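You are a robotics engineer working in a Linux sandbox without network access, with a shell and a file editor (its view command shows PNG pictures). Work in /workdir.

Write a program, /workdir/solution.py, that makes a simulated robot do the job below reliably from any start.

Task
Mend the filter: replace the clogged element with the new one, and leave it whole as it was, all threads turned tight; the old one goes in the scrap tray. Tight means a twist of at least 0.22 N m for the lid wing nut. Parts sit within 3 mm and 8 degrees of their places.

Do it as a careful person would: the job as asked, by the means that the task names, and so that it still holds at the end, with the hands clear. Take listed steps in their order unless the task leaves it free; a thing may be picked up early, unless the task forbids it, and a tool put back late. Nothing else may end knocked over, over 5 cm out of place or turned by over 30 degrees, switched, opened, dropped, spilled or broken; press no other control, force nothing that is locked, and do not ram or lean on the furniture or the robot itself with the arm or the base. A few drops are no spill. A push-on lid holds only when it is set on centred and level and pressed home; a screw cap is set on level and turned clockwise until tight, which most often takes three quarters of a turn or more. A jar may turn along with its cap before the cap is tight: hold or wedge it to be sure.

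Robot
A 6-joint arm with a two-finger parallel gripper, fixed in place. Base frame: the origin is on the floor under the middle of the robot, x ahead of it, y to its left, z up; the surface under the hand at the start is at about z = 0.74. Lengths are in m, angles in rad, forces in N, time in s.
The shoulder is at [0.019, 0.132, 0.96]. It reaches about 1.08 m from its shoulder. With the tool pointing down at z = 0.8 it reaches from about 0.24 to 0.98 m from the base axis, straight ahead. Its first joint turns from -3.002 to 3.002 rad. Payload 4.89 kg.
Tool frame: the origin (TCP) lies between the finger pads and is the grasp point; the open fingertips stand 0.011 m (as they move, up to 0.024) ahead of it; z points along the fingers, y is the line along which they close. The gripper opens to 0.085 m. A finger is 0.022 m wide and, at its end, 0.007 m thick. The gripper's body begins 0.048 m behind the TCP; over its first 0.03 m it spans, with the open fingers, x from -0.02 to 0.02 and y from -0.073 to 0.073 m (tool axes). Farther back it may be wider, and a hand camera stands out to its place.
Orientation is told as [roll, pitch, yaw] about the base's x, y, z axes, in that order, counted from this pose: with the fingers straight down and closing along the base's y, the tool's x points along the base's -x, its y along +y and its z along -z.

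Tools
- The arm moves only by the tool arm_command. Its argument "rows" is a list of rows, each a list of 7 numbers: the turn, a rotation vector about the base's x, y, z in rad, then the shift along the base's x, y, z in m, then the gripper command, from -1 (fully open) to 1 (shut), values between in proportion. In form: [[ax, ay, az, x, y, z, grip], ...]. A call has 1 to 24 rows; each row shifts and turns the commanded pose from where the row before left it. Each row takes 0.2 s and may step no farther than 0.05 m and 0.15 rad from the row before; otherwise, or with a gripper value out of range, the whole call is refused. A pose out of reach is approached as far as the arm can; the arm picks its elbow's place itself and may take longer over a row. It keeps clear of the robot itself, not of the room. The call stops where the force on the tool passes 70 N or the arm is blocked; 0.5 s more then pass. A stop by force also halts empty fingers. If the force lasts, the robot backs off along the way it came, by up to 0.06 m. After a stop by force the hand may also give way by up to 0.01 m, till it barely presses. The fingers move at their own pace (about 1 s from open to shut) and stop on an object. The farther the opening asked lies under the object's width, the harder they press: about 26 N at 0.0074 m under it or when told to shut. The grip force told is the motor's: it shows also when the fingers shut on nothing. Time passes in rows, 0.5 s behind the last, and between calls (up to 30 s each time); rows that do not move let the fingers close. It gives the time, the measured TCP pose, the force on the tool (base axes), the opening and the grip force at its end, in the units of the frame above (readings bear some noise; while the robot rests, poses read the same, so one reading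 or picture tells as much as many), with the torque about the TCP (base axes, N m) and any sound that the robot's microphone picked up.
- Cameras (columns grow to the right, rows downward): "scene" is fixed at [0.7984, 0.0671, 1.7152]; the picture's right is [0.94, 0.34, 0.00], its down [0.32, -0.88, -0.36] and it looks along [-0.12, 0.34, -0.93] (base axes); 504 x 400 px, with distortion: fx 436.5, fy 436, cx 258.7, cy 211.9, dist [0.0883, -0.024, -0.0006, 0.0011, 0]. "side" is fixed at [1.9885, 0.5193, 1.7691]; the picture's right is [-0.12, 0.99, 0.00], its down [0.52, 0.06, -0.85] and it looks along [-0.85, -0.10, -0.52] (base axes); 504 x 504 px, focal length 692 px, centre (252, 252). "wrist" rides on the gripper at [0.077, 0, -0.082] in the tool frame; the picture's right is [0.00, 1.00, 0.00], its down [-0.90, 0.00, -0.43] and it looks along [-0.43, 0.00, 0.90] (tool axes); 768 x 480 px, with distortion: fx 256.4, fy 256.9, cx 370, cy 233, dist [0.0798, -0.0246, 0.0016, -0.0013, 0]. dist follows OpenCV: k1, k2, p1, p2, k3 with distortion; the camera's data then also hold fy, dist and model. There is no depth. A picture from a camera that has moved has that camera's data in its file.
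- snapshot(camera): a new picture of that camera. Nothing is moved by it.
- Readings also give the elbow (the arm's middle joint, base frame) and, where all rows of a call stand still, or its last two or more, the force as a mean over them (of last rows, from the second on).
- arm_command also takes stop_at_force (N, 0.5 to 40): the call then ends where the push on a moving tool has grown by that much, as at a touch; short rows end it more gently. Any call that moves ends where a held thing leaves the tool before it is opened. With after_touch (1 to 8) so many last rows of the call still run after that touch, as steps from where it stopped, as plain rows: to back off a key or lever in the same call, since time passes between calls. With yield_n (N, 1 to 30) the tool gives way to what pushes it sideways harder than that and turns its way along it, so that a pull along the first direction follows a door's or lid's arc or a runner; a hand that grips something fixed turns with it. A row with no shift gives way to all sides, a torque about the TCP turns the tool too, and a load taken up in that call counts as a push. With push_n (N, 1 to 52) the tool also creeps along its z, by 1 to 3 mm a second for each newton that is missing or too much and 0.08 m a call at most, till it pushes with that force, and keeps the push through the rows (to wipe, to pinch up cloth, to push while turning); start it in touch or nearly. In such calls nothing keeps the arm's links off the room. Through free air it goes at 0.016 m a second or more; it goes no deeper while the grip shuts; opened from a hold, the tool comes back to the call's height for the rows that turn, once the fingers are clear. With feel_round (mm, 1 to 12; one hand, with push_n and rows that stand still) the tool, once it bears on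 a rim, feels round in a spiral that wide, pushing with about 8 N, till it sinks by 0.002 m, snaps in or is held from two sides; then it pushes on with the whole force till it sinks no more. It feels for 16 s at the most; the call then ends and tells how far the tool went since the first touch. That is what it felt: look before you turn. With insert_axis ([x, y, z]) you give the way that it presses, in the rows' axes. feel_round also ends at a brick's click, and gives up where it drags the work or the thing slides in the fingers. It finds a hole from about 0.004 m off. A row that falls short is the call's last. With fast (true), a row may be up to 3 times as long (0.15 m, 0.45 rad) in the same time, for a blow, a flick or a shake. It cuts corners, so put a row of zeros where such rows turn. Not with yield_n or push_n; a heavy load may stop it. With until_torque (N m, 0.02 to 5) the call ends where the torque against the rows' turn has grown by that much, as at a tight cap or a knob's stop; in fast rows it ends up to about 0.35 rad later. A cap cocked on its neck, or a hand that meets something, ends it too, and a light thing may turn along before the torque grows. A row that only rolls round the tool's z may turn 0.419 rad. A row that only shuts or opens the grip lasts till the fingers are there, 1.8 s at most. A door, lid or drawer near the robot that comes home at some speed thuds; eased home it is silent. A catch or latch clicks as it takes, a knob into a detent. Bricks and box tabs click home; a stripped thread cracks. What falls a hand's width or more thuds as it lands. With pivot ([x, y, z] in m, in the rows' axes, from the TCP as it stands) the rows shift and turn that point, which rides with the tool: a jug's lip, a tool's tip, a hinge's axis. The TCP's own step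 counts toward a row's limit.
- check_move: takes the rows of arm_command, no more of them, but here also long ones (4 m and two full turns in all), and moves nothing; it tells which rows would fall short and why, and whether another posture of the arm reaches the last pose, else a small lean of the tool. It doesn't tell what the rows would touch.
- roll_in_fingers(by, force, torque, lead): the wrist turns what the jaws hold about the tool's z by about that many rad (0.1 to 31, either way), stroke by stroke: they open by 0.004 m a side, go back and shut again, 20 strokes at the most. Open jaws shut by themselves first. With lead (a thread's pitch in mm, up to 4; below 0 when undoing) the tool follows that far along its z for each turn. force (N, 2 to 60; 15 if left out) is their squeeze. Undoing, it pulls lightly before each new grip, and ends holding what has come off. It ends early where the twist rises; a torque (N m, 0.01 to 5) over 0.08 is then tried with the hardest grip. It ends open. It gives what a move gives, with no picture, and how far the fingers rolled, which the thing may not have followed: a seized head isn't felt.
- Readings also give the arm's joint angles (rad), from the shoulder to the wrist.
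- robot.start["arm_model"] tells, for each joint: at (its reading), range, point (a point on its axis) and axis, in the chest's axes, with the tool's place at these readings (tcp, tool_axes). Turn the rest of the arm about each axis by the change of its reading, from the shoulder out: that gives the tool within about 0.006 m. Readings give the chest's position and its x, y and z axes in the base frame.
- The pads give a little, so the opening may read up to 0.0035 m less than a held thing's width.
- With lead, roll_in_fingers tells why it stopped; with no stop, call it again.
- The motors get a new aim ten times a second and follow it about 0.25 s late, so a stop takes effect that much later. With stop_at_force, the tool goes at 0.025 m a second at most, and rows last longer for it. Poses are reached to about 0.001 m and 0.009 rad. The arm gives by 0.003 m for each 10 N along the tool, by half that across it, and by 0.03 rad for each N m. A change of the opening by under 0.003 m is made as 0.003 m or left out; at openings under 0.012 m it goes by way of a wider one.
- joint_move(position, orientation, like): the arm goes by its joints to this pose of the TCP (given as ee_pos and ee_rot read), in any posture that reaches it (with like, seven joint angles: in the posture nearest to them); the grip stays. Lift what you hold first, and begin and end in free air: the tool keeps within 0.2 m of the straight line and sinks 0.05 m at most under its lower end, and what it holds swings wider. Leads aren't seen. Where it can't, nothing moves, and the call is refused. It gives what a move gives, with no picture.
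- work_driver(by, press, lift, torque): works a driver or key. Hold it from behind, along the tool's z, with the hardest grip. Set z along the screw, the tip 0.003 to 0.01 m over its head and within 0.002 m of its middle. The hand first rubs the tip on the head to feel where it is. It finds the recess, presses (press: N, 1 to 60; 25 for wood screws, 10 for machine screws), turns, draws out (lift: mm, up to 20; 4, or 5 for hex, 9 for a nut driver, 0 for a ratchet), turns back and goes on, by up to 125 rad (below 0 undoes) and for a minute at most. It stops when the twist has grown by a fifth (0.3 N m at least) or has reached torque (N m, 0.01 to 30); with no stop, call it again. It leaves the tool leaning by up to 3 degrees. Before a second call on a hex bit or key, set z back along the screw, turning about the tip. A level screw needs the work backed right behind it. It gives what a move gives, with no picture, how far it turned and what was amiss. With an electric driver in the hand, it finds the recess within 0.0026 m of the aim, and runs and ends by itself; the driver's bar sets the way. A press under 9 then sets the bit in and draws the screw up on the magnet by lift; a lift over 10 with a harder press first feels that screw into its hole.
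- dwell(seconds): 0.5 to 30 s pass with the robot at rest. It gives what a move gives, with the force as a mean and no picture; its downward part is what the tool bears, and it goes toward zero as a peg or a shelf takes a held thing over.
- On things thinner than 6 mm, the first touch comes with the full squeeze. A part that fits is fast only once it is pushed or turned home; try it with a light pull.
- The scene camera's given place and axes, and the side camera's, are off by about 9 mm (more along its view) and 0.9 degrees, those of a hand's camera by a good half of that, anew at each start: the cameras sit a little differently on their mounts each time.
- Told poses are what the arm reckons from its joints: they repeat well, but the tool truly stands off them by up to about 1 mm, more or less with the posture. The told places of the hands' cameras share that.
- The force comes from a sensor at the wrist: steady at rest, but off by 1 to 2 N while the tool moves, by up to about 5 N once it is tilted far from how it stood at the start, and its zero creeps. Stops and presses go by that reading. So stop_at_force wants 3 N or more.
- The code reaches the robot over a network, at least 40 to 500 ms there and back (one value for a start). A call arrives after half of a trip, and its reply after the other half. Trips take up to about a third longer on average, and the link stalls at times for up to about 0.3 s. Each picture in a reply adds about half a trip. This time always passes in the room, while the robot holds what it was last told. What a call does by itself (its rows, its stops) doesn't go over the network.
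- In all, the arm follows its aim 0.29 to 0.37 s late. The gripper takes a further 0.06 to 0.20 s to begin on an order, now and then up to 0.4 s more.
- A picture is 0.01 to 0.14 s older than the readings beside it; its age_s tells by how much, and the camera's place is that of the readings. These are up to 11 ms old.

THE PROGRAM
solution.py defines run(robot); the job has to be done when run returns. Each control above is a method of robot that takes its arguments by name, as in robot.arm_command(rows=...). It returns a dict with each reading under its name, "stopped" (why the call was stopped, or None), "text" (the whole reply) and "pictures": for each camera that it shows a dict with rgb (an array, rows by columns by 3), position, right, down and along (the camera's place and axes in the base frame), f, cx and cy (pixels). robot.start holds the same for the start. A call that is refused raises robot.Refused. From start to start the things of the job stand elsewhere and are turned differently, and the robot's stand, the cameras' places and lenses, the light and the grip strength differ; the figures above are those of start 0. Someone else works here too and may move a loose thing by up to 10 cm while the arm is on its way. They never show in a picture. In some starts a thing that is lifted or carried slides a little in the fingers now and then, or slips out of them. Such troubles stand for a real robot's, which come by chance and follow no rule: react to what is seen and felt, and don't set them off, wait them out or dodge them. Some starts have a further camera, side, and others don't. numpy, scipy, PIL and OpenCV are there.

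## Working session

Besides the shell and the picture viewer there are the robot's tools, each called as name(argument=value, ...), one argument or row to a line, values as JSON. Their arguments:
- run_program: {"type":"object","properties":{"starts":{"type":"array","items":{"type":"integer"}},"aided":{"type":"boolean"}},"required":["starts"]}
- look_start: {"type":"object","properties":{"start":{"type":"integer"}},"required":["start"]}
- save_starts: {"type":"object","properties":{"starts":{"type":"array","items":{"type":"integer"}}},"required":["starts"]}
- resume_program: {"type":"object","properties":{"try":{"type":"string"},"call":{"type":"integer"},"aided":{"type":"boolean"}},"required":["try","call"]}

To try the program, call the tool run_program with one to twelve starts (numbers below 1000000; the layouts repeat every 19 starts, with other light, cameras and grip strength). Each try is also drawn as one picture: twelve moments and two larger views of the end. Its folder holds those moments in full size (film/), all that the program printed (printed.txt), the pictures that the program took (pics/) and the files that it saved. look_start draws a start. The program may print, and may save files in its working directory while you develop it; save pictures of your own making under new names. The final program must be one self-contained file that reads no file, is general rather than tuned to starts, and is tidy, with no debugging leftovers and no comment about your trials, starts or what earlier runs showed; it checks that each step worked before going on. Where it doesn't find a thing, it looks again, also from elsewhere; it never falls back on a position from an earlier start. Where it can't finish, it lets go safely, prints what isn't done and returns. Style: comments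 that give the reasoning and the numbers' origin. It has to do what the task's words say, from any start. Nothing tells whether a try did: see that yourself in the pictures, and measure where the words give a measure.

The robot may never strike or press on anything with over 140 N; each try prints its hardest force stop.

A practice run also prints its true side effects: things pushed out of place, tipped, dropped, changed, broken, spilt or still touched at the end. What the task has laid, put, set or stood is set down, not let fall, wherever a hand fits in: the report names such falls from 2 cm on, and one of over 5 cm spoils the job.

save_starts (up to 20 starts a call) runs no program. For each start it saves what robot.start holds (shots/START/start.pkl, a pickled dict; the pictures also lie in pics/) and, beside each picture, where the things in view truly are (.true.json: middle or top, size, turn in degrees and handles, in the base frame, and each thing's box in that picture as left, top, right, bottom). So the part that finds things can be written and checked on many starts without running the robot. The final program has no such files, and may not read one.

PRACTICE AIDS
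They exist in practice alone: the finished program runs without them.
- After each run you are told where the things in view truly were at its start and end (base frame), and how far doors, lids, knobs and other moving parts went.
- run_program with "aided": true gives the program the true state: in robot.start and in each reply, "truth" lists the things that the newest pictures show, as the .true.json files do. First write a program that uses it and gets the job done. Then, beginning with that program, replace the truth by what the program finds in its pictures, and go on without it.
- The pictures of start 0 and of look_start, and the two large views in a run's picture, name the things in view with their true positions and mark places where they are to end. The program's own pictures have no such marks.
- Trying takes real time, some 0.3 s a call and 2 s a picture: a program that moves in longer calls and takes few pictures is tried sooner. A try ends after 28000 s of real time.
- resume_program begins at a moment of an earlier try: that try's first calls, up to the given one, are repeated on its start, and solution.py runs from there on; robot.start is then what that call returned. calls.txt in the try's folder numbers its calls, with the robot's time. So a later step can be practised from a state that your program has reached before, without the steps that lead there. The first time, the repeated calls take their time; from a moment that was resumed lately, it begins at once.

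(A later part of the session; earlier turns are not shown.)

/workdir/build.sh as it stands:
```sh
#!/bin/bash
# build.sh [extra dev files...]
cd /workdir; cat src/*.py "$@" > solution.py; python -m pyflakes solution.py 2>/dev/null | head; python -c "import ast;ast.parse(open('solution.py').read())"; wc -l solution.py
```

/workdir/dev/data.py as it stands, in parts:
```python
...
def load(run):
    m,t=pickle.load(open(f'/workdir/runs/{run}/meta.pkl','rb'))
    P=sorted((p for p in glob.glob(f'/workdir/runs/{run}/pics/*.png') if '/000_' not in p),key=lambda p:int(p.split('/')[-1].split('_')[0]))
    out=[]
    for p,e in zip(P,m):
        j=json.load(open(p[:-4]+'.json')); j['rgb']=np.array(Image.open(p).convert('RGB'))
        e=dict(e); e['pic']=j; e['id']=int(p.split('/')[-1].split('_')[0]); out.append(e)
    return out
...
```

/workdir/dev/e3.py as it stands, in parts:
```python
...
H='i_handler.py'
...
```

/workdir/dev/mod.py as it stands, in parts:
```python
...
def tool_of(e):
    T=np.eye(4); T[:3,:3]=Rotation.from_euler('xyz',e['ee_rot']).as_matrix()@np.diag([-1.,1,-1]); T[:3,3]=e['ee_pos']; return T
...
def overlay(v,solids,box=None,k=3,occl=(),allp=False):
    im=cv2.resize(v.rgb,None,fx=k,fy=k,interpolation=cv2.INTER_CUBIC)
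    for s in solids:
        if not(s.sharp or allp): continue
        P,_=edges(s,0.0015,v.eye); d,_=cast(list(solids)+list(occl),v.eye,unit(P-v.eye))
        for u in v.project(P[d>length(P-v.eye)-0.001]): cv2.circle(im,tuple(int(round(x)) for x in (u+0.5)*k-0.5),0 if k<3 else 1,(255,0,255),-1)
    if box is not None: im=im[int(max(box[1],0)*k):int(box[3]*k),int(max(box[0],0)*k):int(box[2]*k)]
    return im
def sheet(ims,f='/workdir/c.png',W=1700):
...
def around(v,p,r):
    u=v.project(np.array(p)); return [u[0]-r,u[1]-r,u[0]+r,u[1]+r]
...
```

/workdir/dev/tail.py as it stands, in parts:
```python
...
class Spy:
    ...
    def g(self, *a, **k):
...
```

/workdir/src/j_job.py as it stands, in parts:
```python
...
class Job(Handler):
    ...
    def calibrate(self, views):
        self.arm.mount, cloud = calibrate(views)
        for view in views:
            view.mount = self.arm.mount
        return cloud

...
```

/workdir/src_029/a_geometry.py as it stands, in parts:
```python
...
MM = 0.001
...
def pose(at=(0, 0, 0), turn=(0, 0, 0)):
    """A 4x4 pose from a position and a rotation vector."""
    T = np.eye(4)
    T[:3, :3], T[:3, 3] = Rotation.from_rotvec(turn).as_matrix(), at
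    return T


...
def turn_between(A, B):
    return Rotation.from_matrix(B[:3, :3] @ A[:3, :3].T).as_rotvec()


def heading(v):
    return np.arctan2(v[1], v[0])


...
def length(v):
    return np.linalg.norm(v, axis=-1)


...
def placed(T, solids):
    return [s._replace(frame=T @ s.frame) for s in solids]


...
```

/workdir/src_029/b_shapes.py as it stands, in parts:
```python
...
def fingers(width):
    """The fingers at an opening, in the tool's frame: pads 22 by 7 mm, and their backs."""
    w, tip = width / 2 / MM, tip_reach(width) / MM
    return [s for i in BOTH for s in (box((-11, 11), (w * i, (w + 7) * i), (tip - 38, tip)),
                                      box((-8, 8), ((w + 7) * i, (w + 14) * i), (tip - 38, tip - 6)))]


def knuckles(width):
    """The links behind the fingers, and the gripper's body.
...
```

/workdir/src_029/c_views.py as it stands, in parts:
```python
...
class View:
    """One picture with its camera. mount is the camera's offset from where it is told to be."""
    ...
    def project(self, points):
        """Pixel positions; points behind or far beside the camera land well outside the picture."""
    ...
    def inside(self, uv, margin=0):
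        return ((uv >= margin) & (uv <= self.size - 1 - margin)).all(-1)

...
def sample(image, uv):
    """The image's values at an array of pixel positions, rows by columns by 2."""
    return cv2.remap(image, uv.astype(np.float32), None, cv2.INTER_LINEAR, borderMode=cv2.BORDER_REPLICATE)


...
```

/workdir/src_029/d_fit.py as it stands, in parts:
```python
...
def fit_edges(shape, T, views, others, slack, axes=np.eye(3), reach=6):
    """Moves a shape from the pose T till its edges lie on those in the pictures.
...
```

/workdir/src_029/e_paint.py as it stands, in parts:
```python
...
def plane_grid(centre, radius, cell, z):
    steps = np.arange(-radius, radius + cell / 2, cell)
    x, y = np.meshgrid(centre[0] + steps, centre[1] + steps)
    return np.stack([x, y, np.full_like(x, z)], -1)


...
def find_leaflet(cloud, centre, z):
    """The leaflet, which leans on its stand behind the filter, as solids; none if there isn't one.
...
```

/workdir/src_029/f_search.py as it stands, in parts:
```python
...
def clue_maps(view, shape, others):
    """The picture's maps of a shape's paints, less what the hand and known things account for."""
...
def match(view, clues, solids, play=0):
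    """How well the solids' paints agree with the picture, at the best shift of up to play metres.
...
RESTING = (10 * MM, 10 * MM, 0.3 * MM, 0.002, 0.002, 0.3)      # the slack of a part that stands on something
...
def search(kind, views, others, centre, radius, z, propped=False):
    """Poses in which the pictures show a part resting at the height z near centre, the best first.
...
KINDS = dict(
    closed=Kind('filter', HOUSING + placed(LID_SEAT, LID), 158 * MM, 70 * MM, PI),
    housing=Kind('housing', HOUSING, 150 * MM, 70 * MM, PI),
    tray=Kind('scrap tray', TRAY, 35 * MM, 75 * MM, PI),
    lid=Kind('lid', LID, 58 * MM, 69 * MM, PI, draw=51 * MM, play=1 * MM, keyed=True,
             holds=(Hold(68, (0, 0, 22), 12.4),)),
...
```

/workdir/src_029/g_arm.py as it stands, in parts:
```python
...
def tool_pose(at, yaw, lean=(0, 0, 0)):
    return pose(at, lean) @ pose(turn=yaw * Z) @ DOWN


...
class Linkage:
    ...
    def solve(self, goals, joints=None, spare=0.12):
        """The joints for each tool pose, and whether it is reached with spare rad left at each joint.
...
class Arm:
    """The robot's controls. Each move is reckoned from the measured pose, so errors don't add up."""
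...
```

View /workdir/c.png

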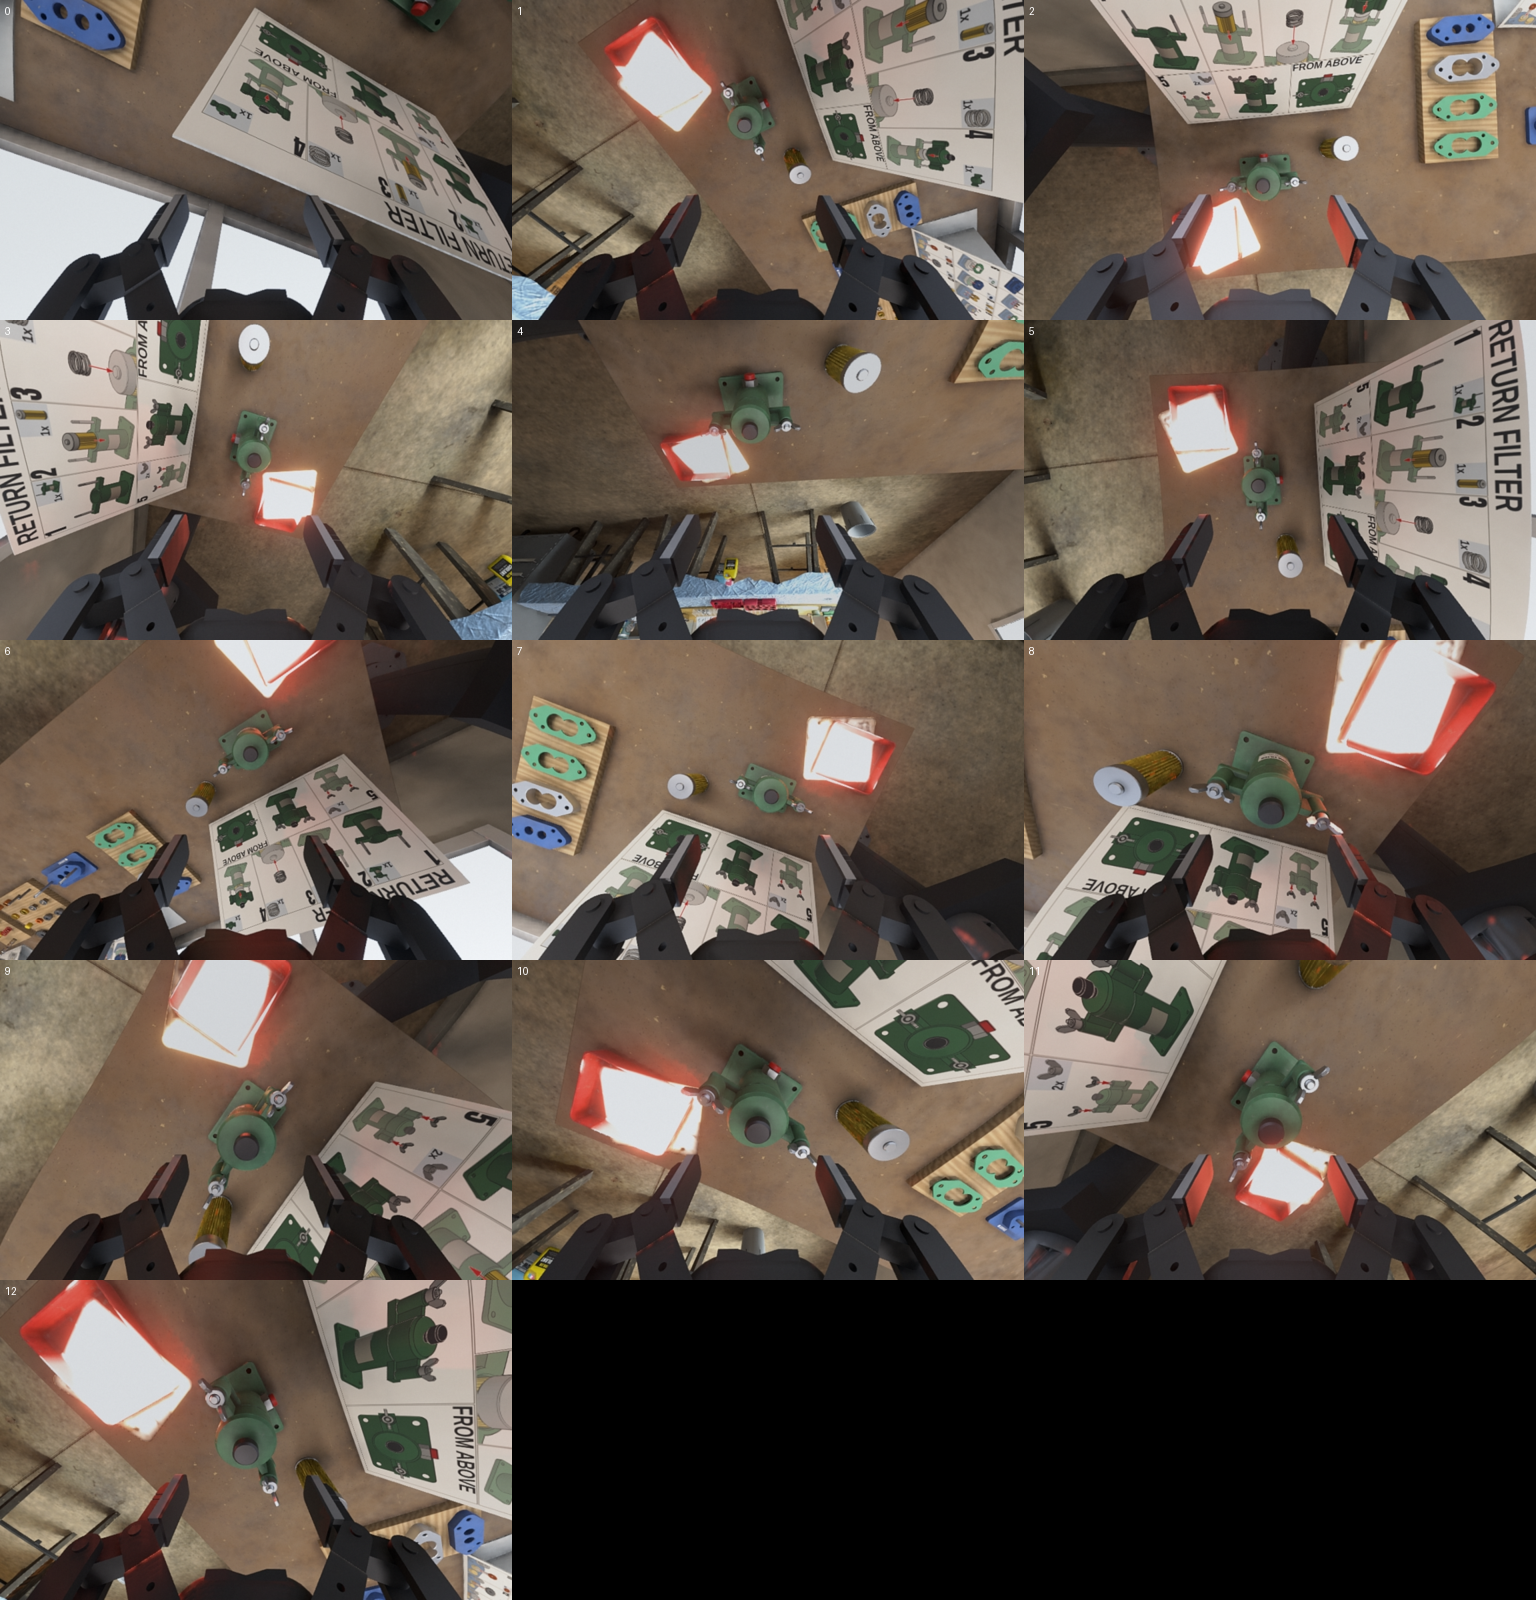

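```bash
cd /workdir && cat dev/mod.py dev/data.py | head -80; cat dev/t61.py | head -40; python - <<'E'
import glob,pickle,numpy as np
from PIL import Image
for p in sorted(glob.glob('runs/033_start3055/pics/*wrist.png'))[:14]:
    a=np.array(Image.open(p))[...,:3]; m=a.min(-1)
    print(p[-14:], 'max',a.reshape(-1,3).max(0),'p99.5',np.percentile(a.reshape(-1,3),99.5,axis=0),'p98',np.percentile(a.reshape(-1,3),98,axis=0), 'median',np.median(a))
D=[]
for p in glob.glob('shots/*/start.pkl'):
    s=pickle.load(open(p,'rb')); m=s['arm_model']; e=np.array(s['ee_pos']); c=np.array(s['chest position'])
    pt=np.array(m['point'])[[i for i,(l,h) in enumerate(m['range']) if h>l][0]]@np.array(s['chest axes'])+c
    D.append((np.linalg.norm((e-pt)[:2]), s['joint angles'][3], e[2], *pt))
D=np.array(D); print(len(D), D.min(0), D.max(0))
E
```

```text
import glob,sys,os
sys.path.insert(0,'/workdir/dev')
for f in sorted(glob.glob('/workdir/src/*.py')): exec(compile(open(f).read(),f,'exec'))
from data import load,RUNS,pick,pickle
np.set_printoptions(precision=2,suppress=True,linewidth=200)
def tool_of(e):
    T=np.eye(4); T[:3,:3]=Rotation.from_euler('xyz',e['ee_rot']).as_matrix()@np.diag([-1.,1,-1]); T[:3,3]=e['ee_pos']; return T
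def views_of(run):
    D=load(run); f=f'/workdir/dev/cal_{run}.pkl'
    D=[e for e in D if e['cam']=='wrist']
    for e in D: e['tool']=tool_of(e); e['v']=View(e['pic'],None,placed(e['tool'],fingers(e['width'])+knuckles(e['width'])))
    if not os.path.exists(f): pickle.dump(calibrate([e['v'] for e in D if e['tag']=='survey']),open(f,'wb'))
    M,cloud=pickle.load(open(f,'rb'))
    for e in D: e['v'].mount=M; e['cloud']=cloud
    return D
def tpose(t):
    z=t['foot_top_z'][0]; y=np.radians(t['yaw']); c=np.array(t['centre'])
    T=pose([c[0],c[1],z],[0,0,y])
    if t['name']=='filter housing': T=T@pose([0,-0.003,0])
    return T
def get(e,name): return [t for t in e['truth'] if t['name']==name]
def overlay(v,solids,box=None,k=3,occl=(),allp=False):
    im=cv2.resize(v.rgb,None,fx=k,fy=k,interpolation=cv2.INTER_CUBIC)
    for s in solids:
        if not(s.sharp or allp): continue
        P,_=edges(s,0.0015,v.eye); d,_=cast(list(solids)+list(occl),v.eye,unit(P-v.eye))
        for u in v.project(P[d>length(P-v.eye)-0.001]): cv2.circle(im,tuple(int(round(x)) for x in (u+0.5)*k-0.5),0 if k<3 else 1,(255,0,255),-1)
    if box is not None: im=im[int(max(box[1],0)*k):int(box[3]*k),int(max(box[0],0)*k):int(box[2]*k)]
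    return im
def sheet(ims,f='/workdir/c.png',W=1700):
    rows=[[]]
    for im in ims:
        if sum(i.shape[1] for i in rows[-1])+im.shape[1]>W and rows[-1]: rows.append([])
        rows[-1].append(im)
    o=np.zeros((sum(max(i.shape[0] for i in r) for r in rows),max(sum(i.shape[1] for i in r) for r in rows),3),np.uint8); y=0
    for r in rows:
        x=0
        for i in r: o[y:y+i.shape[0],x:x+i.shape[1]]=i; x+=i.shape[1]
        y+=max(i.shape[0] for i in r)
    cv2.imwrite(f,o[...,::-1])
def around(v,p,r):
    u=v.project(np.array(p)); return [u[0]-r,u[1]-r,u[0]+r,u[1]+r]
NAMES={'filter housing':'housing','filter lid':'lid','lid wing nut':'nut','filter spring':'spring','scrap tray':'tray','new element':'new','clogged element':'old'}
def world(D,k):
    """truth parts at snapshot k (carrying forward unseen ones)"""
    W={}
    for e in D[:k+1]:
        nuts=get(e,'lid wing nut')
        for t in e['truth']:
            n=NAMES.get(t['name'])
            if n and n!='nut': W[n]=t
        if len(nuts)==2: W['nut0'],W['nut1']=nuts
        elif nuts:
            c=min(('nut0','nut1'),key=lambda q:length(np.subtract(W[q]['centre'],nuts[0]['centre'])) if q in W else 0.05); W[c]=nuts[0]
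    return W
def kind(n): return KINDS[n.rstrip('01')]
def solids_of(W,skip=()): return [s for n,t in W.items() if n not in skip and t['tilt']<20 for s in placed(tpose(t),kind(n).shape)]
import pickle,glob,json,numpy as np
from PIL import Image
from scipy.spatial.transform import Rotation as Rot
R0=np.diag([-1.,1,-1])
def load(run):
    m,t=pickle.load(open(f'/workdir/runs/{run}/meta.pkl','rb'))
    P=sorted((p for p in glob.glob(f'/workdir/runs/{run}/pics/*.png') if '/000_' not in p),key=lambda p:int(p.split('/')[-1].split('_')[0]))
    out=[]
    for p,e in zip(P,m):
        j=json.load(open(p[:-4]+'.json')); j['rgb']=np.array(Image.open(p).convert('RGB'))
        e=dict(e); e['pic']=j; e['id']=int(p.split('/')[-1].split('_')[0]); out.append(e)
    return out
RUNS=['011_start1','012_start2','012_start3','012_start4','012_start5']
RUNS+=['013_start%d'%i for i in (1,4,6,7,8,9,13,14,15,16,17,18)]
def pick(run,tag,k=0):
    m,t=pickle.load(open(f'/workdir/runs/{run}/meta.pkl','rb'))
    P=sorted((p for p in glob.glob(f'/workdir/runs/{run}/pics/*.png') if '/000_' not in p),key=lambda p:int(p.split('/')[-1].split('_')[0]))
    return [p for p,e in zip(P,m) if e['tag']==tag][k]
from mod import *
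import json
from PIL import Image
R=[]
for d in sorted(glob.glob('/workdir/shots/*')):
    S=pickle.load(open(d+'/start.pkl','rb')); th={}
    for f in glob.glob(d+'/pics/*.true.json'):
        for t in json.load(open(f))['things']: th.setdefault(t['name'],t)
    if 'filter lid' not in th: continue
    c=np.array(th['filter lid']['centre']); best=0; where=None; area=0
    for name,p in S['pictures'].items():
        v=View(p); g=plane_grid(c,0.3,0.005,0.74); uv=v.project(g)
        m=ndimage.binary_opening(sample(paint_maps(v)['glare'],uv)*v.inside(uv)>0.5,iterations=2)
        if name=='scene' and m.any():
            area=m.sum()*0.25; where=length(g[m][:,:2]-c[:2]).min(); cen=(g[m].mean(0)-c)[:2]
    rgb=np.asarray(S['pictures']['wrist']['rgb'])
    R.append((d.split('/')[-1],area,where,np.median(rgb)))
    if area>10 and where<0.2: print(d.split('/')[-1],'area cm2 %.0f nearest %.2f'%(area,where),cen.round(2),'median %.0f'%np.median(rgb))
print(len(R)); R.sort(key=lambda r:r[3]); print([(r[0],int(r[3])) for r in R[:6]+R[-6:]])
/000_wrist.png max [229 223 232] p99.5 [214. 213. 217.] p98 [210. 211. 215.] median 103.0
/004_wrist.png max [241 226 235] p99.5 [216. 216. 220.] p98 [212. 215. 218.] median 96.0
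/007_wrist.png max [246 235 239] p99.5 [230. 232. 235.] p98 [224. 219. 212.] median 97.0
/011_wrist.png max [253 233 250] p99.5 [225. 227. 231.] p98 [221. 212. 206.] median 102.0
/015_wrist.png max [231 217 221] p99.5 [205. 209. 213.] p98 [199. 202. 205.] median 81.0
/018_wrist.png max [238 234 236] p99.5 [220. 219. 222.] p98 [215. 217. 220.] median 90.0
/021_wrist.png max [251 246 248] p99.5 [238. 241. 244.] p98 [234. 238. 241.] median 84.0
/025_wrist.png max [246 230 233] p99.5 [223. 223. 226.] p98 [219. 220. 218.] median 94.0
/029_wrist.png max [241 221 225] p99.5 [219. 220. 223.] p98 [216. 219. 222.] median 83.0
/032_wrist.png max [234 216 219] p99.5 [212. 214. 217.] p98 [210. 213. 216.] median 91.0
/034_wrist.png max [248 229 247] p99.5 [223. 225. 228.] p98 [222. 224. 227.] median 90.0
/037_wrist.png max [243 223 226] p99.5 [218. 220. 223.] p98 [215. 200. 191.] median 89.0
/039_wrist.png max [241 226 232] p99.5 [223. 220. 223.] p98 [216. 219. 222.] median 96.0
/042_wrist.png max [255 246 247] p99.5 [242. 242. 245.] p98 [238. 241. 244.] median 93.0
119 [ 3.82687224e-01  1.38900000e+00  1.04380000e+00  5.97000000e-02
 -3.00000000e-04  9.59700000e-01] [5.93176349e-01 2.04900000e+00 1.15260000e+00 6.03000000e-02
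 3.12000000e-04 9.60200000e-01]
```

save_starts(
  starts=[3060,3061,3062,3063,3064,3065,3066,3067,3068,3069,3070,3071,3072,3073,3074,3075,3076,3077,3078,3079],
)

```text
shots/3060: start.pkl, pics/000_scene.true.json, pics/000_wrist.true.json, pics/000_side.true.json
shots/3061: start.pkl, pics/000_scene.true.json, pics/000_wrist.true.json, pics/000_side.true.json
shots/3062: start.pkl, pics/000_scene.true.json, pics/000_wrist.true.json, pics/000_side.true.json
shots/3063: start.pkl, pics/000_scene.true.json, pics/000_wrist.true.json, pics/000_side.true.json
shots/3064: start.pkl, pics/000_scene.true.json, pics/000_wrist.true.json, pics/000_side.true.json
shots/3065: start.pkl, pics/000_scene.true.json, pics/000_wrist.true.json, pics/000_side.true.json
shots/3066: start.pkl, pics/000_scene.true.json, pics/000_wrist.true.json, pics/000_side.true.json
shots/3067: start.pkl, pics/000_scene.true.json, pics/000_wrist.true.json, pics/000_side.true.json
shots/3068: start.pkl, pics/000_scene.true.json, pics/000_wrist.true.json, pics/000_side.true.json
shots/3069: start.pkl, pics/000_scene.true.json, pics/000_wrist.true.json, pics/000_side.true.json
shots/3070: start.pkl, pics/000_scene.true.json, pics/000_wrist.true.json, pics/000_side.true.json
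shots/3071: start.pkl, pics/000_scene.true.json, pics/000_wrist.true.json, pics/000_side.true.json
shots/3072: start.pkl, pics/000_scene.true.json, pics/000_wrist.true.json, pics/000_side.true.json
shots/3073: start.pkl, pics/000_scene.true.json, pics/000_wrist.true.json, pics/000_side.true.json
shots/3074: start.pkl, pics/000_scene.true.json, pics/000_wrist.true.json, pics/000_side.true.json
shots/3075: start.pkl, pics/000_scene.true.json, pics/000_wrist.true.json, pics/000_side.true.json
shots/3076: start.pkl, pics/000_scene.true.json, pics/000_wrist.true.json, pics/000_side.true.json
shots/3077: start.pkl, pics/000_scene.true.json, pics/000_wrist.true.json, pics/000_side.true.json
shots/3078: start.pkl, pics/000_scene.true.json, pics/000_wrist.true.json, pics/000_side.true.json
shots/3079: start.pkl, pics/000_scene.true.json, pics/000_wrist.true.json, pics/000_side.true.json
```

save_starts(
  starts=[3080,3081,3082,3083,3084,3085,3086,3087,3088,3089,3090,3091,3092,3093,3094,3095,3096,3097,3098,3099],
)

```text
shots/3080: start.pkl, pics/000_scene.true.json, pics/000_wrist.true.json, pics/000_side.true.json
shots/3081: start.pkl, pics/000_scene.true.json, pics/000_wrist.true.json, pics/000_side.true.json
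shots/3082: start.pkl, pics/000_scene.true.json, pics/000_wrist.true.json, pics/000_side.true.json
shots/3083: start.pkl, pics/000_scene.true.json, pics/000_wrist.true.json, pics/000_side.true.json
shots/3084: start.pkl, pics/000_scene.true.json, pics/000_wrist.true.json, pics/000_side.true.json
shots/3085: start.pkl, pics/000_scene.true.json, pics/000_wrist.true.json, pics/000_side.true.json
shots/3086: start.pkl, pics/000_scene.true.json, pics/000_wrist.true.json, pics/000_side.true.json
shots/3087: start.pkl, pics/000_scene.true.json, pics/000_wrist.true.json, pics/000_side.true.json
shots/3088: start.pkl, pics/000_scene.true.json, pics/000_wrist.true.json, pics/000_side.true.json
shots/3089: start.pkl, pics/000_scene.true.json, pics/000_wrist.true.json, pics/000_side.true.json
shots/3090: start.pkl, pics/000_scene.true.json, pics/000_wrist.true.json, pics/000_side.true.json
shots/3091: start.pkl, pics/000_scene.true.json, pics/000_wrist.true.json, pics/000_side.true.json
shots/3092: start.pkl, pics/000_scene.true.json, pics/000_wrist.true.json, pics/000_side.true.json
shots/3093: start.pkl, pics/000_scene.true.json, pics/000_wrist.true.json, pics/000_side.true.json
shots/3094: start.pkl, pics/000_scene.true.json, pics/000_wrist.true.json, pics/000_side.true.json
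shots/3095: start.pkl, pics/000_scene.true.json, pics/000_wrist.true.json, pics/000_side.true.json
shots/3096: start.pkl, pics/000_scene.true.json, pics/000_wrist.true.json, pics/000_side.true.json
shots/3097: start.pkl, pics/000_scene.true.json, pics/000_wrist.true.json, pics/000_side.true.json
shots/3098: start.pkl, pics/000_scene.true.json, pics/000_wrist.true.json, pics/000_side.true.json
shots/3099: start.pkl, pics/000_scene.true.json, pics/000_wrist.true.json, pics/000_side.true.json
```

save_starts(
  starts=[3100,3101,3102,3103,3104,3105,3106,3107,3108,3109,3110,3111,3112,3113,3114,3115,3116,3117,3118,3119],
)

```text
shots/3100: start.pkl, pics/000_scene.true.json, pics/000_wrist.true.json, pics/000_side.true.json
shots/3101: start.pkl, pics/000_scene.true.json, pics/000_wrist.true.json, pics/000_side.true.json
shots/3102: start.pkl, pics/000_scene.true.json, pics/000_wrist.true.json, pics/000_side.true.json
shots/3103: start.pkl, pics/000_scene.true.json, pics/000_wrist.true.json, pics/000_side.true.json
shots/3104: start.pkl, pics/000_scene.true.json, pics/000_wrist.true.json, pics/000_side.true.json
shots/3105: start.pkl, pics/000_scene.true.json, pics/000_wrist.true.json, pics/000_side.true.json
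shots/3106: start.pkl, pics/000_scene.true.json, pics/000_wrist.true.json, pics/000_side.true.json
shots/3107: start.pkl, pics/000_scene.true.json, pics/000_wrist.true.json, pics/000_side.true.json
shots/3108: start.pkl, pics/000_scene.true.json, pics/000_wrist.true.json, pics/000_side.true.json
shots/3109: start.pkl, pics/000_scene.true.json, pics/000_wrist.true.json, pics/000_side.true.json
shots/3110: start.pkl, pics/000_scene.true.json, pics/000_wrist.true.json, pics/000_side.true.json
shots/3111: start.pkl, pics/000_scene.true.json, pics/000_wrist.true.json, pics/000_side.true.json
shots/3112: start.pkl, pics/000_scene.true.json, pics/000_wrist.true.json, pics/000_side.true.json
shots/3113: start.pkl, pics/000_scene.true.json, pics/000_wrist.true.json, pics/000_side.true.json
shots/3114: start.pkl, pics/000_scene.true.json, pics/000_wrist.true.json, pics/000_side.true.json
shots/3115: start.pkl, pics/000_scene.true.json, pics/000_wrist.true.json, pics/000_side.true.json
shots/3116: start.pkl, pics/000_scene.true.json, pics/000_wrist.true.json, pics/000_side.true.json
shots/3117: start.pkl, pics/000_scene.true.json, pics/000_wrist.true.json, pics/000_side.true.json
shots/3118: start.pkl, pics/000_scene.true.json, pics/000_wrist.true.json, pics/000_side.true.json
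shots/3119: start.pkl, pics/000_scene.true.json, pics/000_wrist.true.json, pics/000_side.true.json
```

save_starts(
  starts=[3120,3121,3122,3123,3124,3125,3126,3127,3128,3129,3130,3131,3132,3133,3134,3135,3136,3137,3138,3139],
)

```text
shots/3120: start.pkl, pics/000_scene.true.json, pics/000_wrist.true.json, pics/000_side.true.json
shots/3121: start.pkl, pics/000_scene.true.json, pics/000_wrist.true.json, pics/000_side.true.json
shots/3122: start.pkl, pics/000_scene.true.json, pics/000_wrist.true.json, pics/000_side.true.json
shots/3123: start.pkl, pics/000_scene.true.json, pics/000_wrist.true.json, pics/000_side.true.json
shots/3124: start.pkl, pics/000_scene.true.json, pics/000_wrist.true.json, pics/000_side.true.json
shots/3125: start.pkl, pics/000_scene.true.json, pics/000_wrist.true.json, pics/000_side.true.json
shots/3126: start.pkl, pics/000_scene.true.json, pics/000_wrist.true.json, pics/000_side.true.json
shots/3127: start.pkl, pics/000_scene.true.json, pics/000_wrist.true.json, pics/000_side.true.json
shots/3128: start.pkl, pics/000_scene.true.json, pics/000_wrist.true.json, pics/000_side.true.json
shots/3129: start.pkl, pics/000_scene.true.json, pics/000_wrist.true.json, pics/000_side.true.json
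shots/3130: start.pkl, pics/000_scene.true.json, pics/000_wrist.true.json, pics/000_side.true.json
shots/3131: start.pkl, pics/000_scene.true.json, pics/000_wrist.true.json, pics/000_side.true.json
shots/3132: start.pkl, pics/000_scene.true.json, pics/000_wrist.true.json, pics/000_side.true.json
shots/3133: start.pkl, pics/000_scene.true.json, pics/000_wrist.true.json, pics/000_side.true.json
shots/3134: start.pkl, pics/000_scene.true.json, pics/000_wrist.true.json, pics/000_side.true.json
shots/3135: start.pkl, pics/000_scene.true.json, pics/000_wrist.true.json, pics/000_side.true.json
shots/3136: start.pkl, pics/000_scene.true.json, pics/000_wrist.true.json, pics/000_side.true.json
shots/3137: start.pkl, pics/000_scene.true.json, pics/000_wrist.true.json, pics/000_side.true.json
shots/3138: start.pkl, pics/000_scene.true.json, pics/000_wrist.true.json, pics/000_side.true.json
shots/3139: start.pkl, pics/000_scene.true.json, pics/000_wrist.true.json, pics/000_side.true.json
```

```bash
cd /workdir && cat > dev/t62.py <<'E'
from mod import *
import json
R=[]; ims=[]
for d in sorted(glob.glob('/workdir/shots/*')):
    S=pickle.load(open(d+'/start.pkl','rb')); th={}
    for f in glob.glob(d+'/pics/*.true.json'):
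        for t in json.load(open(f))['things']: th.setdefault(t['name'],t)
    if 'filter lid' not in th: continue
    c=np.array(th['filter lid']['centre'])
    v=View(S['pictures']['scene']); g=plane_grid(c,0.28,0.005,0.74); uv=v.project(g)
    least=cv2.GaussianBlur(v.rgb.min(-1).astype(np.float32),(0,0),0.8); white=max(np.percentile(least,99.5),200)
    front=((g-c)[...,:2]@np.array([-.707,.707])<0.09)
    m=ndimage.binary_opening((sample(least,uv)>0.93*white)*v.inside(uv)*front,iterations=3)
    if m.sum()*0.25>22:
        dist={k:length(g[m][:,:2]-np.array(th[n]['centre'])[:2]).min() for k,n in (('f','filter lid'),('n','new element'),('t','scrap')) if n in th}
        print(d.split('/')[-1],'cm2 %.0f white %.0f'%(m.sum()*0.25,white),{k:round(float(x),2) for k,x in dist.items()})
        u=v.project(c*(1,1,0)+0.76*Z); x,y=int(u[0]),int(u[1]); pad=np.pad(v.rgb,((150,150),(150,150),(0,0)))
        im=np.ascontiguousarray(pad[y+30:y+270,x+30:x+270]); cv2.putText(im,d.split('/')[-1],(3,16),0,0.6,(0,255,255),2); ims.append(im)
    R.append(d)
print(len(R)); sheet(ims,W=1450)
E
cd dev && python t62.py
```

```text
Traceback (most recent call last):
  File "/workdir/dev/t62.py", line 15, in <module>
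    dist={k:length(g[m][:,:2]-np.array(th[n]['centre'])[:2]).min() for k,n in (('f','filter lid'),('n','new element'),('t','scrap')) if n in th}
                                       ~~~~~^^^^^^^^^^
KeyError: 'centre'
```

```bash
cd /workdir/dev && sed -i "s/('t','scrap'))/('t','scrap tray'))/" t62.py && python t62.py
```

```text
1 cm2 128 white 253 {'f': 0.16, 'n': 0.2, 't': 0.07}
1008 cm2 48 white 255 {'f': 0.19, 'n': 0.01, 't': 0.12}
1020 cm2 90 white 254 {'f': 0.19, 'n': 0.22}
1035 cm2 175 white 255 {'f': 0.16, 'n': 0.12}
3001 cm2 66 white 244 {'f': 0.11, 'n': 0.07, 't': 0.21}
3032 cm2 104 white 255 {'f': 0.18, 'n': 0.0}
3055 cm2 204 white 248 {'f': 0.09, 'n': 0.26, 't': 0.0}
3127 cm2 78 white 232 {'f': 0.08, 'n': 0.09}
3130 cm2 169 white 255 {'f': 0.13, 'n': 0.17, 't': 0.15}
9 cm2 44 white 246 {'f': 0.19, 'n': 0.32}
199
```

View /workdir/c.png

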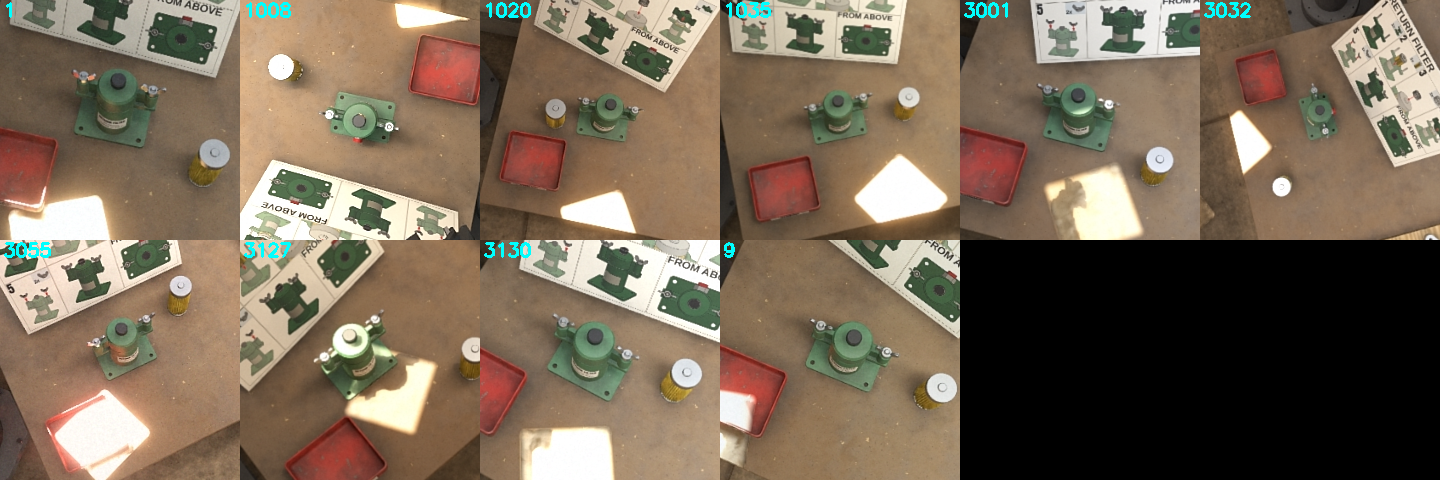

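```bash
cd /workdir && cat > dev/g.py <<'E'
from mod import *
def shots(run, n=None):
    D=[e for e in load(run) if e['cam']=='wrist'][:n]
    for e in D: e['tool']=tool_of(e); e['v']=View(e['pic'],None,placed(e['tool'],fingers(e['width'])+knuckles(e['width'])))
    f=f'/workdir/dev/cal_{run}.pkl'
    if not os.path.exists(f): pickle.dump(calibrate([e['v'] for e in D[:10]]),open(f,'wb'))
    M,cloud=pickle.load(open(f,'rb'))
    for e in D: e['v'].mount=M
    return D,cloud
E
cat > dev/t63.py <<'E'
from g import *
D,cloud=shots('033_start3055',14); V=[e['v'] for e in D]
T=pose((0.574,0.079,0.74),np.radians(45)*Z); H=pose((0.588,0.291,0.74),np.radians(45)*Z)
others=placed(H,KINDS['closed'].shape)+find_leaflet(cloud,H[:3,3],0.74); k=KINDS['tray']
ims=[]
for v in V:
    U,s=fit_edges(k.shape,T,[v],others,RESTING)
    c=match(v,clue_maps(v,k.shape,others)[0],placed(T,k.shape),2*MM)[0]
    print('s %.2f c %.2f'%(s,c),(U-T)[:2,3]*1000)
    ims.append(overlay(v,placed(T,k.shape),around(v,T[:3,3],110),k=2))
U,s=fit_edges(k.shape,T,V[:10],others,RESTING); print(s,(U-T)[:2,3]*1000)
print([(f[0][:2,3],f[1],f[2]) for f in search(k,V[:10],others,H[:3,3],0.45,0.74)])
sheet([i for i in ims if i.size][:12],W=1780)
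E
cd dev && python t63.py
cat > /workdir/dev/probe.py <<'E'

def run(robot):
    arm = Arm(robot); L = arm.linkage; base = L.points[0]
    az = heading(arm.T[:3, 3] - base)
    for z in (0.85, 0.95, 1.03, 1.15):
        out = []
        for turn in np.arange(-3, 3.1, 1.0):
            res = None
            for r in np.arange(0.40, 0.19, -0.02):
                at = np.r_[base[:2] + r * np.array([np.cos(az), np.sin(az)]), z]
                G = tool_pose(at, az + turn); far = tool_pose(np.r_[base[:2] + 0.5 * np.array([np.cos(az), np.sin(az)]), z], az + turn)
                rows = [np.r_[turn_between(A, B), B[:3, 3] - A[:3, 3], -1].tolist() for A, B in ((arm.T, far), (far, G))]
                t = robot.check_move(rows=rows)['text']
                if 'short' in t and 'row 2' in t:
                    q, ok = L.solve([G], spare=0.0); res = '%.2f q2 %.2f %s %s' % (r, q[0, 2], 'ok' if ok[0] else 'no', 'B' if 'body' in t else t[:60]); break
            out.append(res)
        print(z, out)
E
cd /workdir && ./build.sh dev/probe.py
```

```text
s 0.26 c 0.02 [ 2.52 -0.99]
s 0.29 c -0.08 [4.15 3.03]
s 0.29 c 0.04 [3.31 1.24]
s 0.32 c 0.13 [ 1.7  -0.32]
s 0.31 c 0.06 [ 2.58 -1.18]
s 0.31 c -1.00 [ 2.5  -0.19]
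s 0.33 c 0.14 [ 1.14 -0.64]
s 0.28 c 0.18 [1.7  1.45]
s 0.33 c 0.01 [4.19 2.03]
s 0.26 c 0.17 [3.49 0.38]
s 0.31 c 0.16 [ 2.4  -1.84]
s 0.32 c 0.15 [ 2.3 -0.4]
s 0.30 c 0.04 [ 1.55 -0.54]
s 0.26 c 0.17 [3.85 1.45]
0.3065269204641891 [ 2.82 -0.37]
[(array([0.52, 0.03]), 0.18460544092314585, 0.14407159327843685), (array([0.54, 0.02]), 0.19223272161824362, 0.06055545282911765)]
1842 solution.py
```

run_program(
  starts=[3055],
  aided=true,
)

```text
start 3055: the program ran to its end; ended at 40 s after 303 calls; force stops 0; side effects: none; picture: runs/038_start3055/film.png
truly, at the start (base frame, m): new element middle [0.672, 0.448, 0.796], turned 65.0 degrees; filter lid middle [0.588, 0.291, 0.869], turned 45.0 degrees; lid wing nut middle [0.547, 0.25, 0.886], turned 45.0 degrees; lid wing nut middle [0.629, 0.332, 0.886], turned 45.0 degrees; scrap top [0.574, 0.079, 0.744], turned 45.0 degrees; scrap tray middle [0.574, 0.079, 0.757], turned 45.0 degrees
truly, at the end (base frame, m): new element middle [0.672, 0.448, 0.796], turned 65.0 degrees; filter lid middle [0.588, 0.291, 0.869], turned 45.0 degrees; lid wing nut middle [0.547, 0.25, 0.886], turned 45.0 degrees; lid wing nut middle [0.629, 0.332, 0.886], turned 45.0 degrees; scrap top [0.574, 0.079, 0.744], turned 45.0 degrees; scrap tray middle [0.574, 0.079, 0.757], turned 45.0 degrees
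0.85 [None, '0.22 q2 2.78 ok B', '0.22 q2 2.78 ok B', '0.22 q2 2.78 ok B', '0.22 q2 2.78 ok B', '0.22 q2 2.78 ok B', None]
0.95 [None, '0.20 q2 2.56 ok B', None, None, '0.20 q2 2.56 ok B', None, None]
1.03 [None, None, None, None, None, None, None]
1.15 [None, None, None, None, None, None, None]
```

```bash
cd /workdir && cat > dev/probe.py <<'E'

def run(robot):
    arm = Arm(robot); L = arm.linkage; base = L.points[0]
    print(L.points, L.range, arm.joints)
    def test(at, turn):
        az = heading(at - base); G = tool_pose(at, az + turn); far = tool_pose(np.r_[base[:2] + 0.6 * np.array([np.cos(az), np.sin(az)]), at[2]], az + turn)
        mid = tool_pose((0.6, 0.1, 1.1), 0.2)
        rows = [np.r_[turn_between(A, B), B[:3, 3] - A[:3, 3], -1].tolist() for A, B in ((arm.T, mid), (mid, far), (far, G))]
        return robot.check_move(rows=rows)['text'], G
    t, G = test(np.array([0.228, 0.294, 1.03]), -1.5); print(t[:400], L.solve([G]))
    for z in (0.82, 0.92, 1.03, 1.15):
        out = []
        for az in (-1.2, -0.6, 0, 0.4, 0.8, 1.05, 1.3):
            res = '-'
            for r in np.arange(0.46, 0.19, -0.03):
                t, G = test(np.r_[base[:2] + r * np.array([np.cos(az), np.sin(az)]), z], -1.5)
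                if 'body' in t:
                    q, ok = L.solve([G], spare=0.03); res = '%.2f q %.2f %.2f %.2f %s' % (r, *q[0, :3], 'ok' if ok[0] else 'no'); break
            out.append(res)
        print(z, out)
E
./build.sh dev/probe.py; grep -n "^10[6-9]" runs/033_start3055/calls.txt | cut -c1-300
```

```text
1845 solution.py
106:106 253.4 s snapshot
107:107 259.6 s arm_command
108:108 261.4 s arm_command
109:109 262.4 s arm_command
```

run_program(
  starts=[3055],
  aided=true,
)

```text
start 3055: the program ran to its end; ended at 32 s after 239 calls; force stops 0; side effects: none; picture: runs/039_start3055/film.png
truly, at the start (base frame, m): new element middle [0.672, 0.448, 0.796], turned 65.0 degrees; filter lid middle [0.588, 0.291, 0.869], turned 45.0 degrees; lid wing nut middle [0.547, 0.25, 0.886], turned 45.0 degrees; lid wing nut middle [0.629, 0.332, 0.886], turned 45.0 degrees; scrap top [0.574, 0.079, 0.744], turned 45.0 degrees; scrap tray middle [0.574, 0.079, 0.757], turned 45.0 degrees
truly, at the end (base frame, m): new element middle [0.672, 0.448, 0.796], turned 65.0 degrees; filter lid middle [0.588, 0.291, 0.869], turned 45.0 degrees; lid wing nut middle [0.547, 0.25, 0.886], turned 45.0 degrees; lid wing nut middle [0.629, 0.332, 0.886], turned 45.0 degrees; scrap top [0.574, 0.079, 0.744], turned 45.0 degrees; scrap tray middle [0.574, 0.079, 0.757], turned 45.0 degrees
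[[ 6.0000000e-02  1.2000000e-05  9.6010000e-01]
 [ 1.3367666e-01  1.1672674e-01  9.6010000e-01]
 [ 1.0760436e-01 -2.1778480e-02  1.3819000e+00]
 [ 4.3764608e-01 -2.3031248e-01  1.3457000e+00]
 [ 5.0542460e-01 -1.2289892e-01  1.3457000e+00]
 [ 5.9003528e-01 -1.7628200e-01  1.2457000e+00]] [[-2.96706  2.96706]
 [-1.65806  1.95477]
 [ 0.03491  2.86234]
 [-1.15192  4.76475]
 [-2.96706  2.96706]
 [-3.05433  3.05433]] [-0.564  0.122  1.541  1.663  1.571 -0.564]
would fall short: row 3 (row 3: the arm would meet the robot's body; short by 0.029 m and 0.0 rad; no clear posture reaches the last pose from here; it does with the tool turned by [-0.244, 0.105, 0.0] rad about the base axes) (array([[ 0.6443293 , -0.4205881 ,  2.18647701,  1.76584638,  1.57082233,
         1.09294667]]), array([ True]))
0.82 ['0.25 q -1.77 -0.34 2.78 ok', '0.22 q -1.26 -0.53 2.84 no', '0.22 q -0.66 -0.53 2.84 no', '0.22 q -0.26 -0.53 2.84 no', '0.25 q 0.23 -0.34 2.78 ok', '0.25 q 0.48 -0.34 2.78 ok', '0.25 q 0.73 -0.34 2.78 ok']
0.92 ['-', '-', '-', '-', '-', '0.31 q 0.60 -0.39 2.47 ok', '0.31 q 0.85 -0.39 2.47 ok']
1.03 ['-', '-', '-', '-', '-', '0.34 q 0.64 -0.42 2.18 ok', '0.37 q 0.93 -0.33 2.13 ok']
1.15 ['-', '-', '-', '-', '-', '0.37 q 0.68 -0.35 1.84 ok', '0.37 q 0.93 -0.35 1.84 ok']
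```

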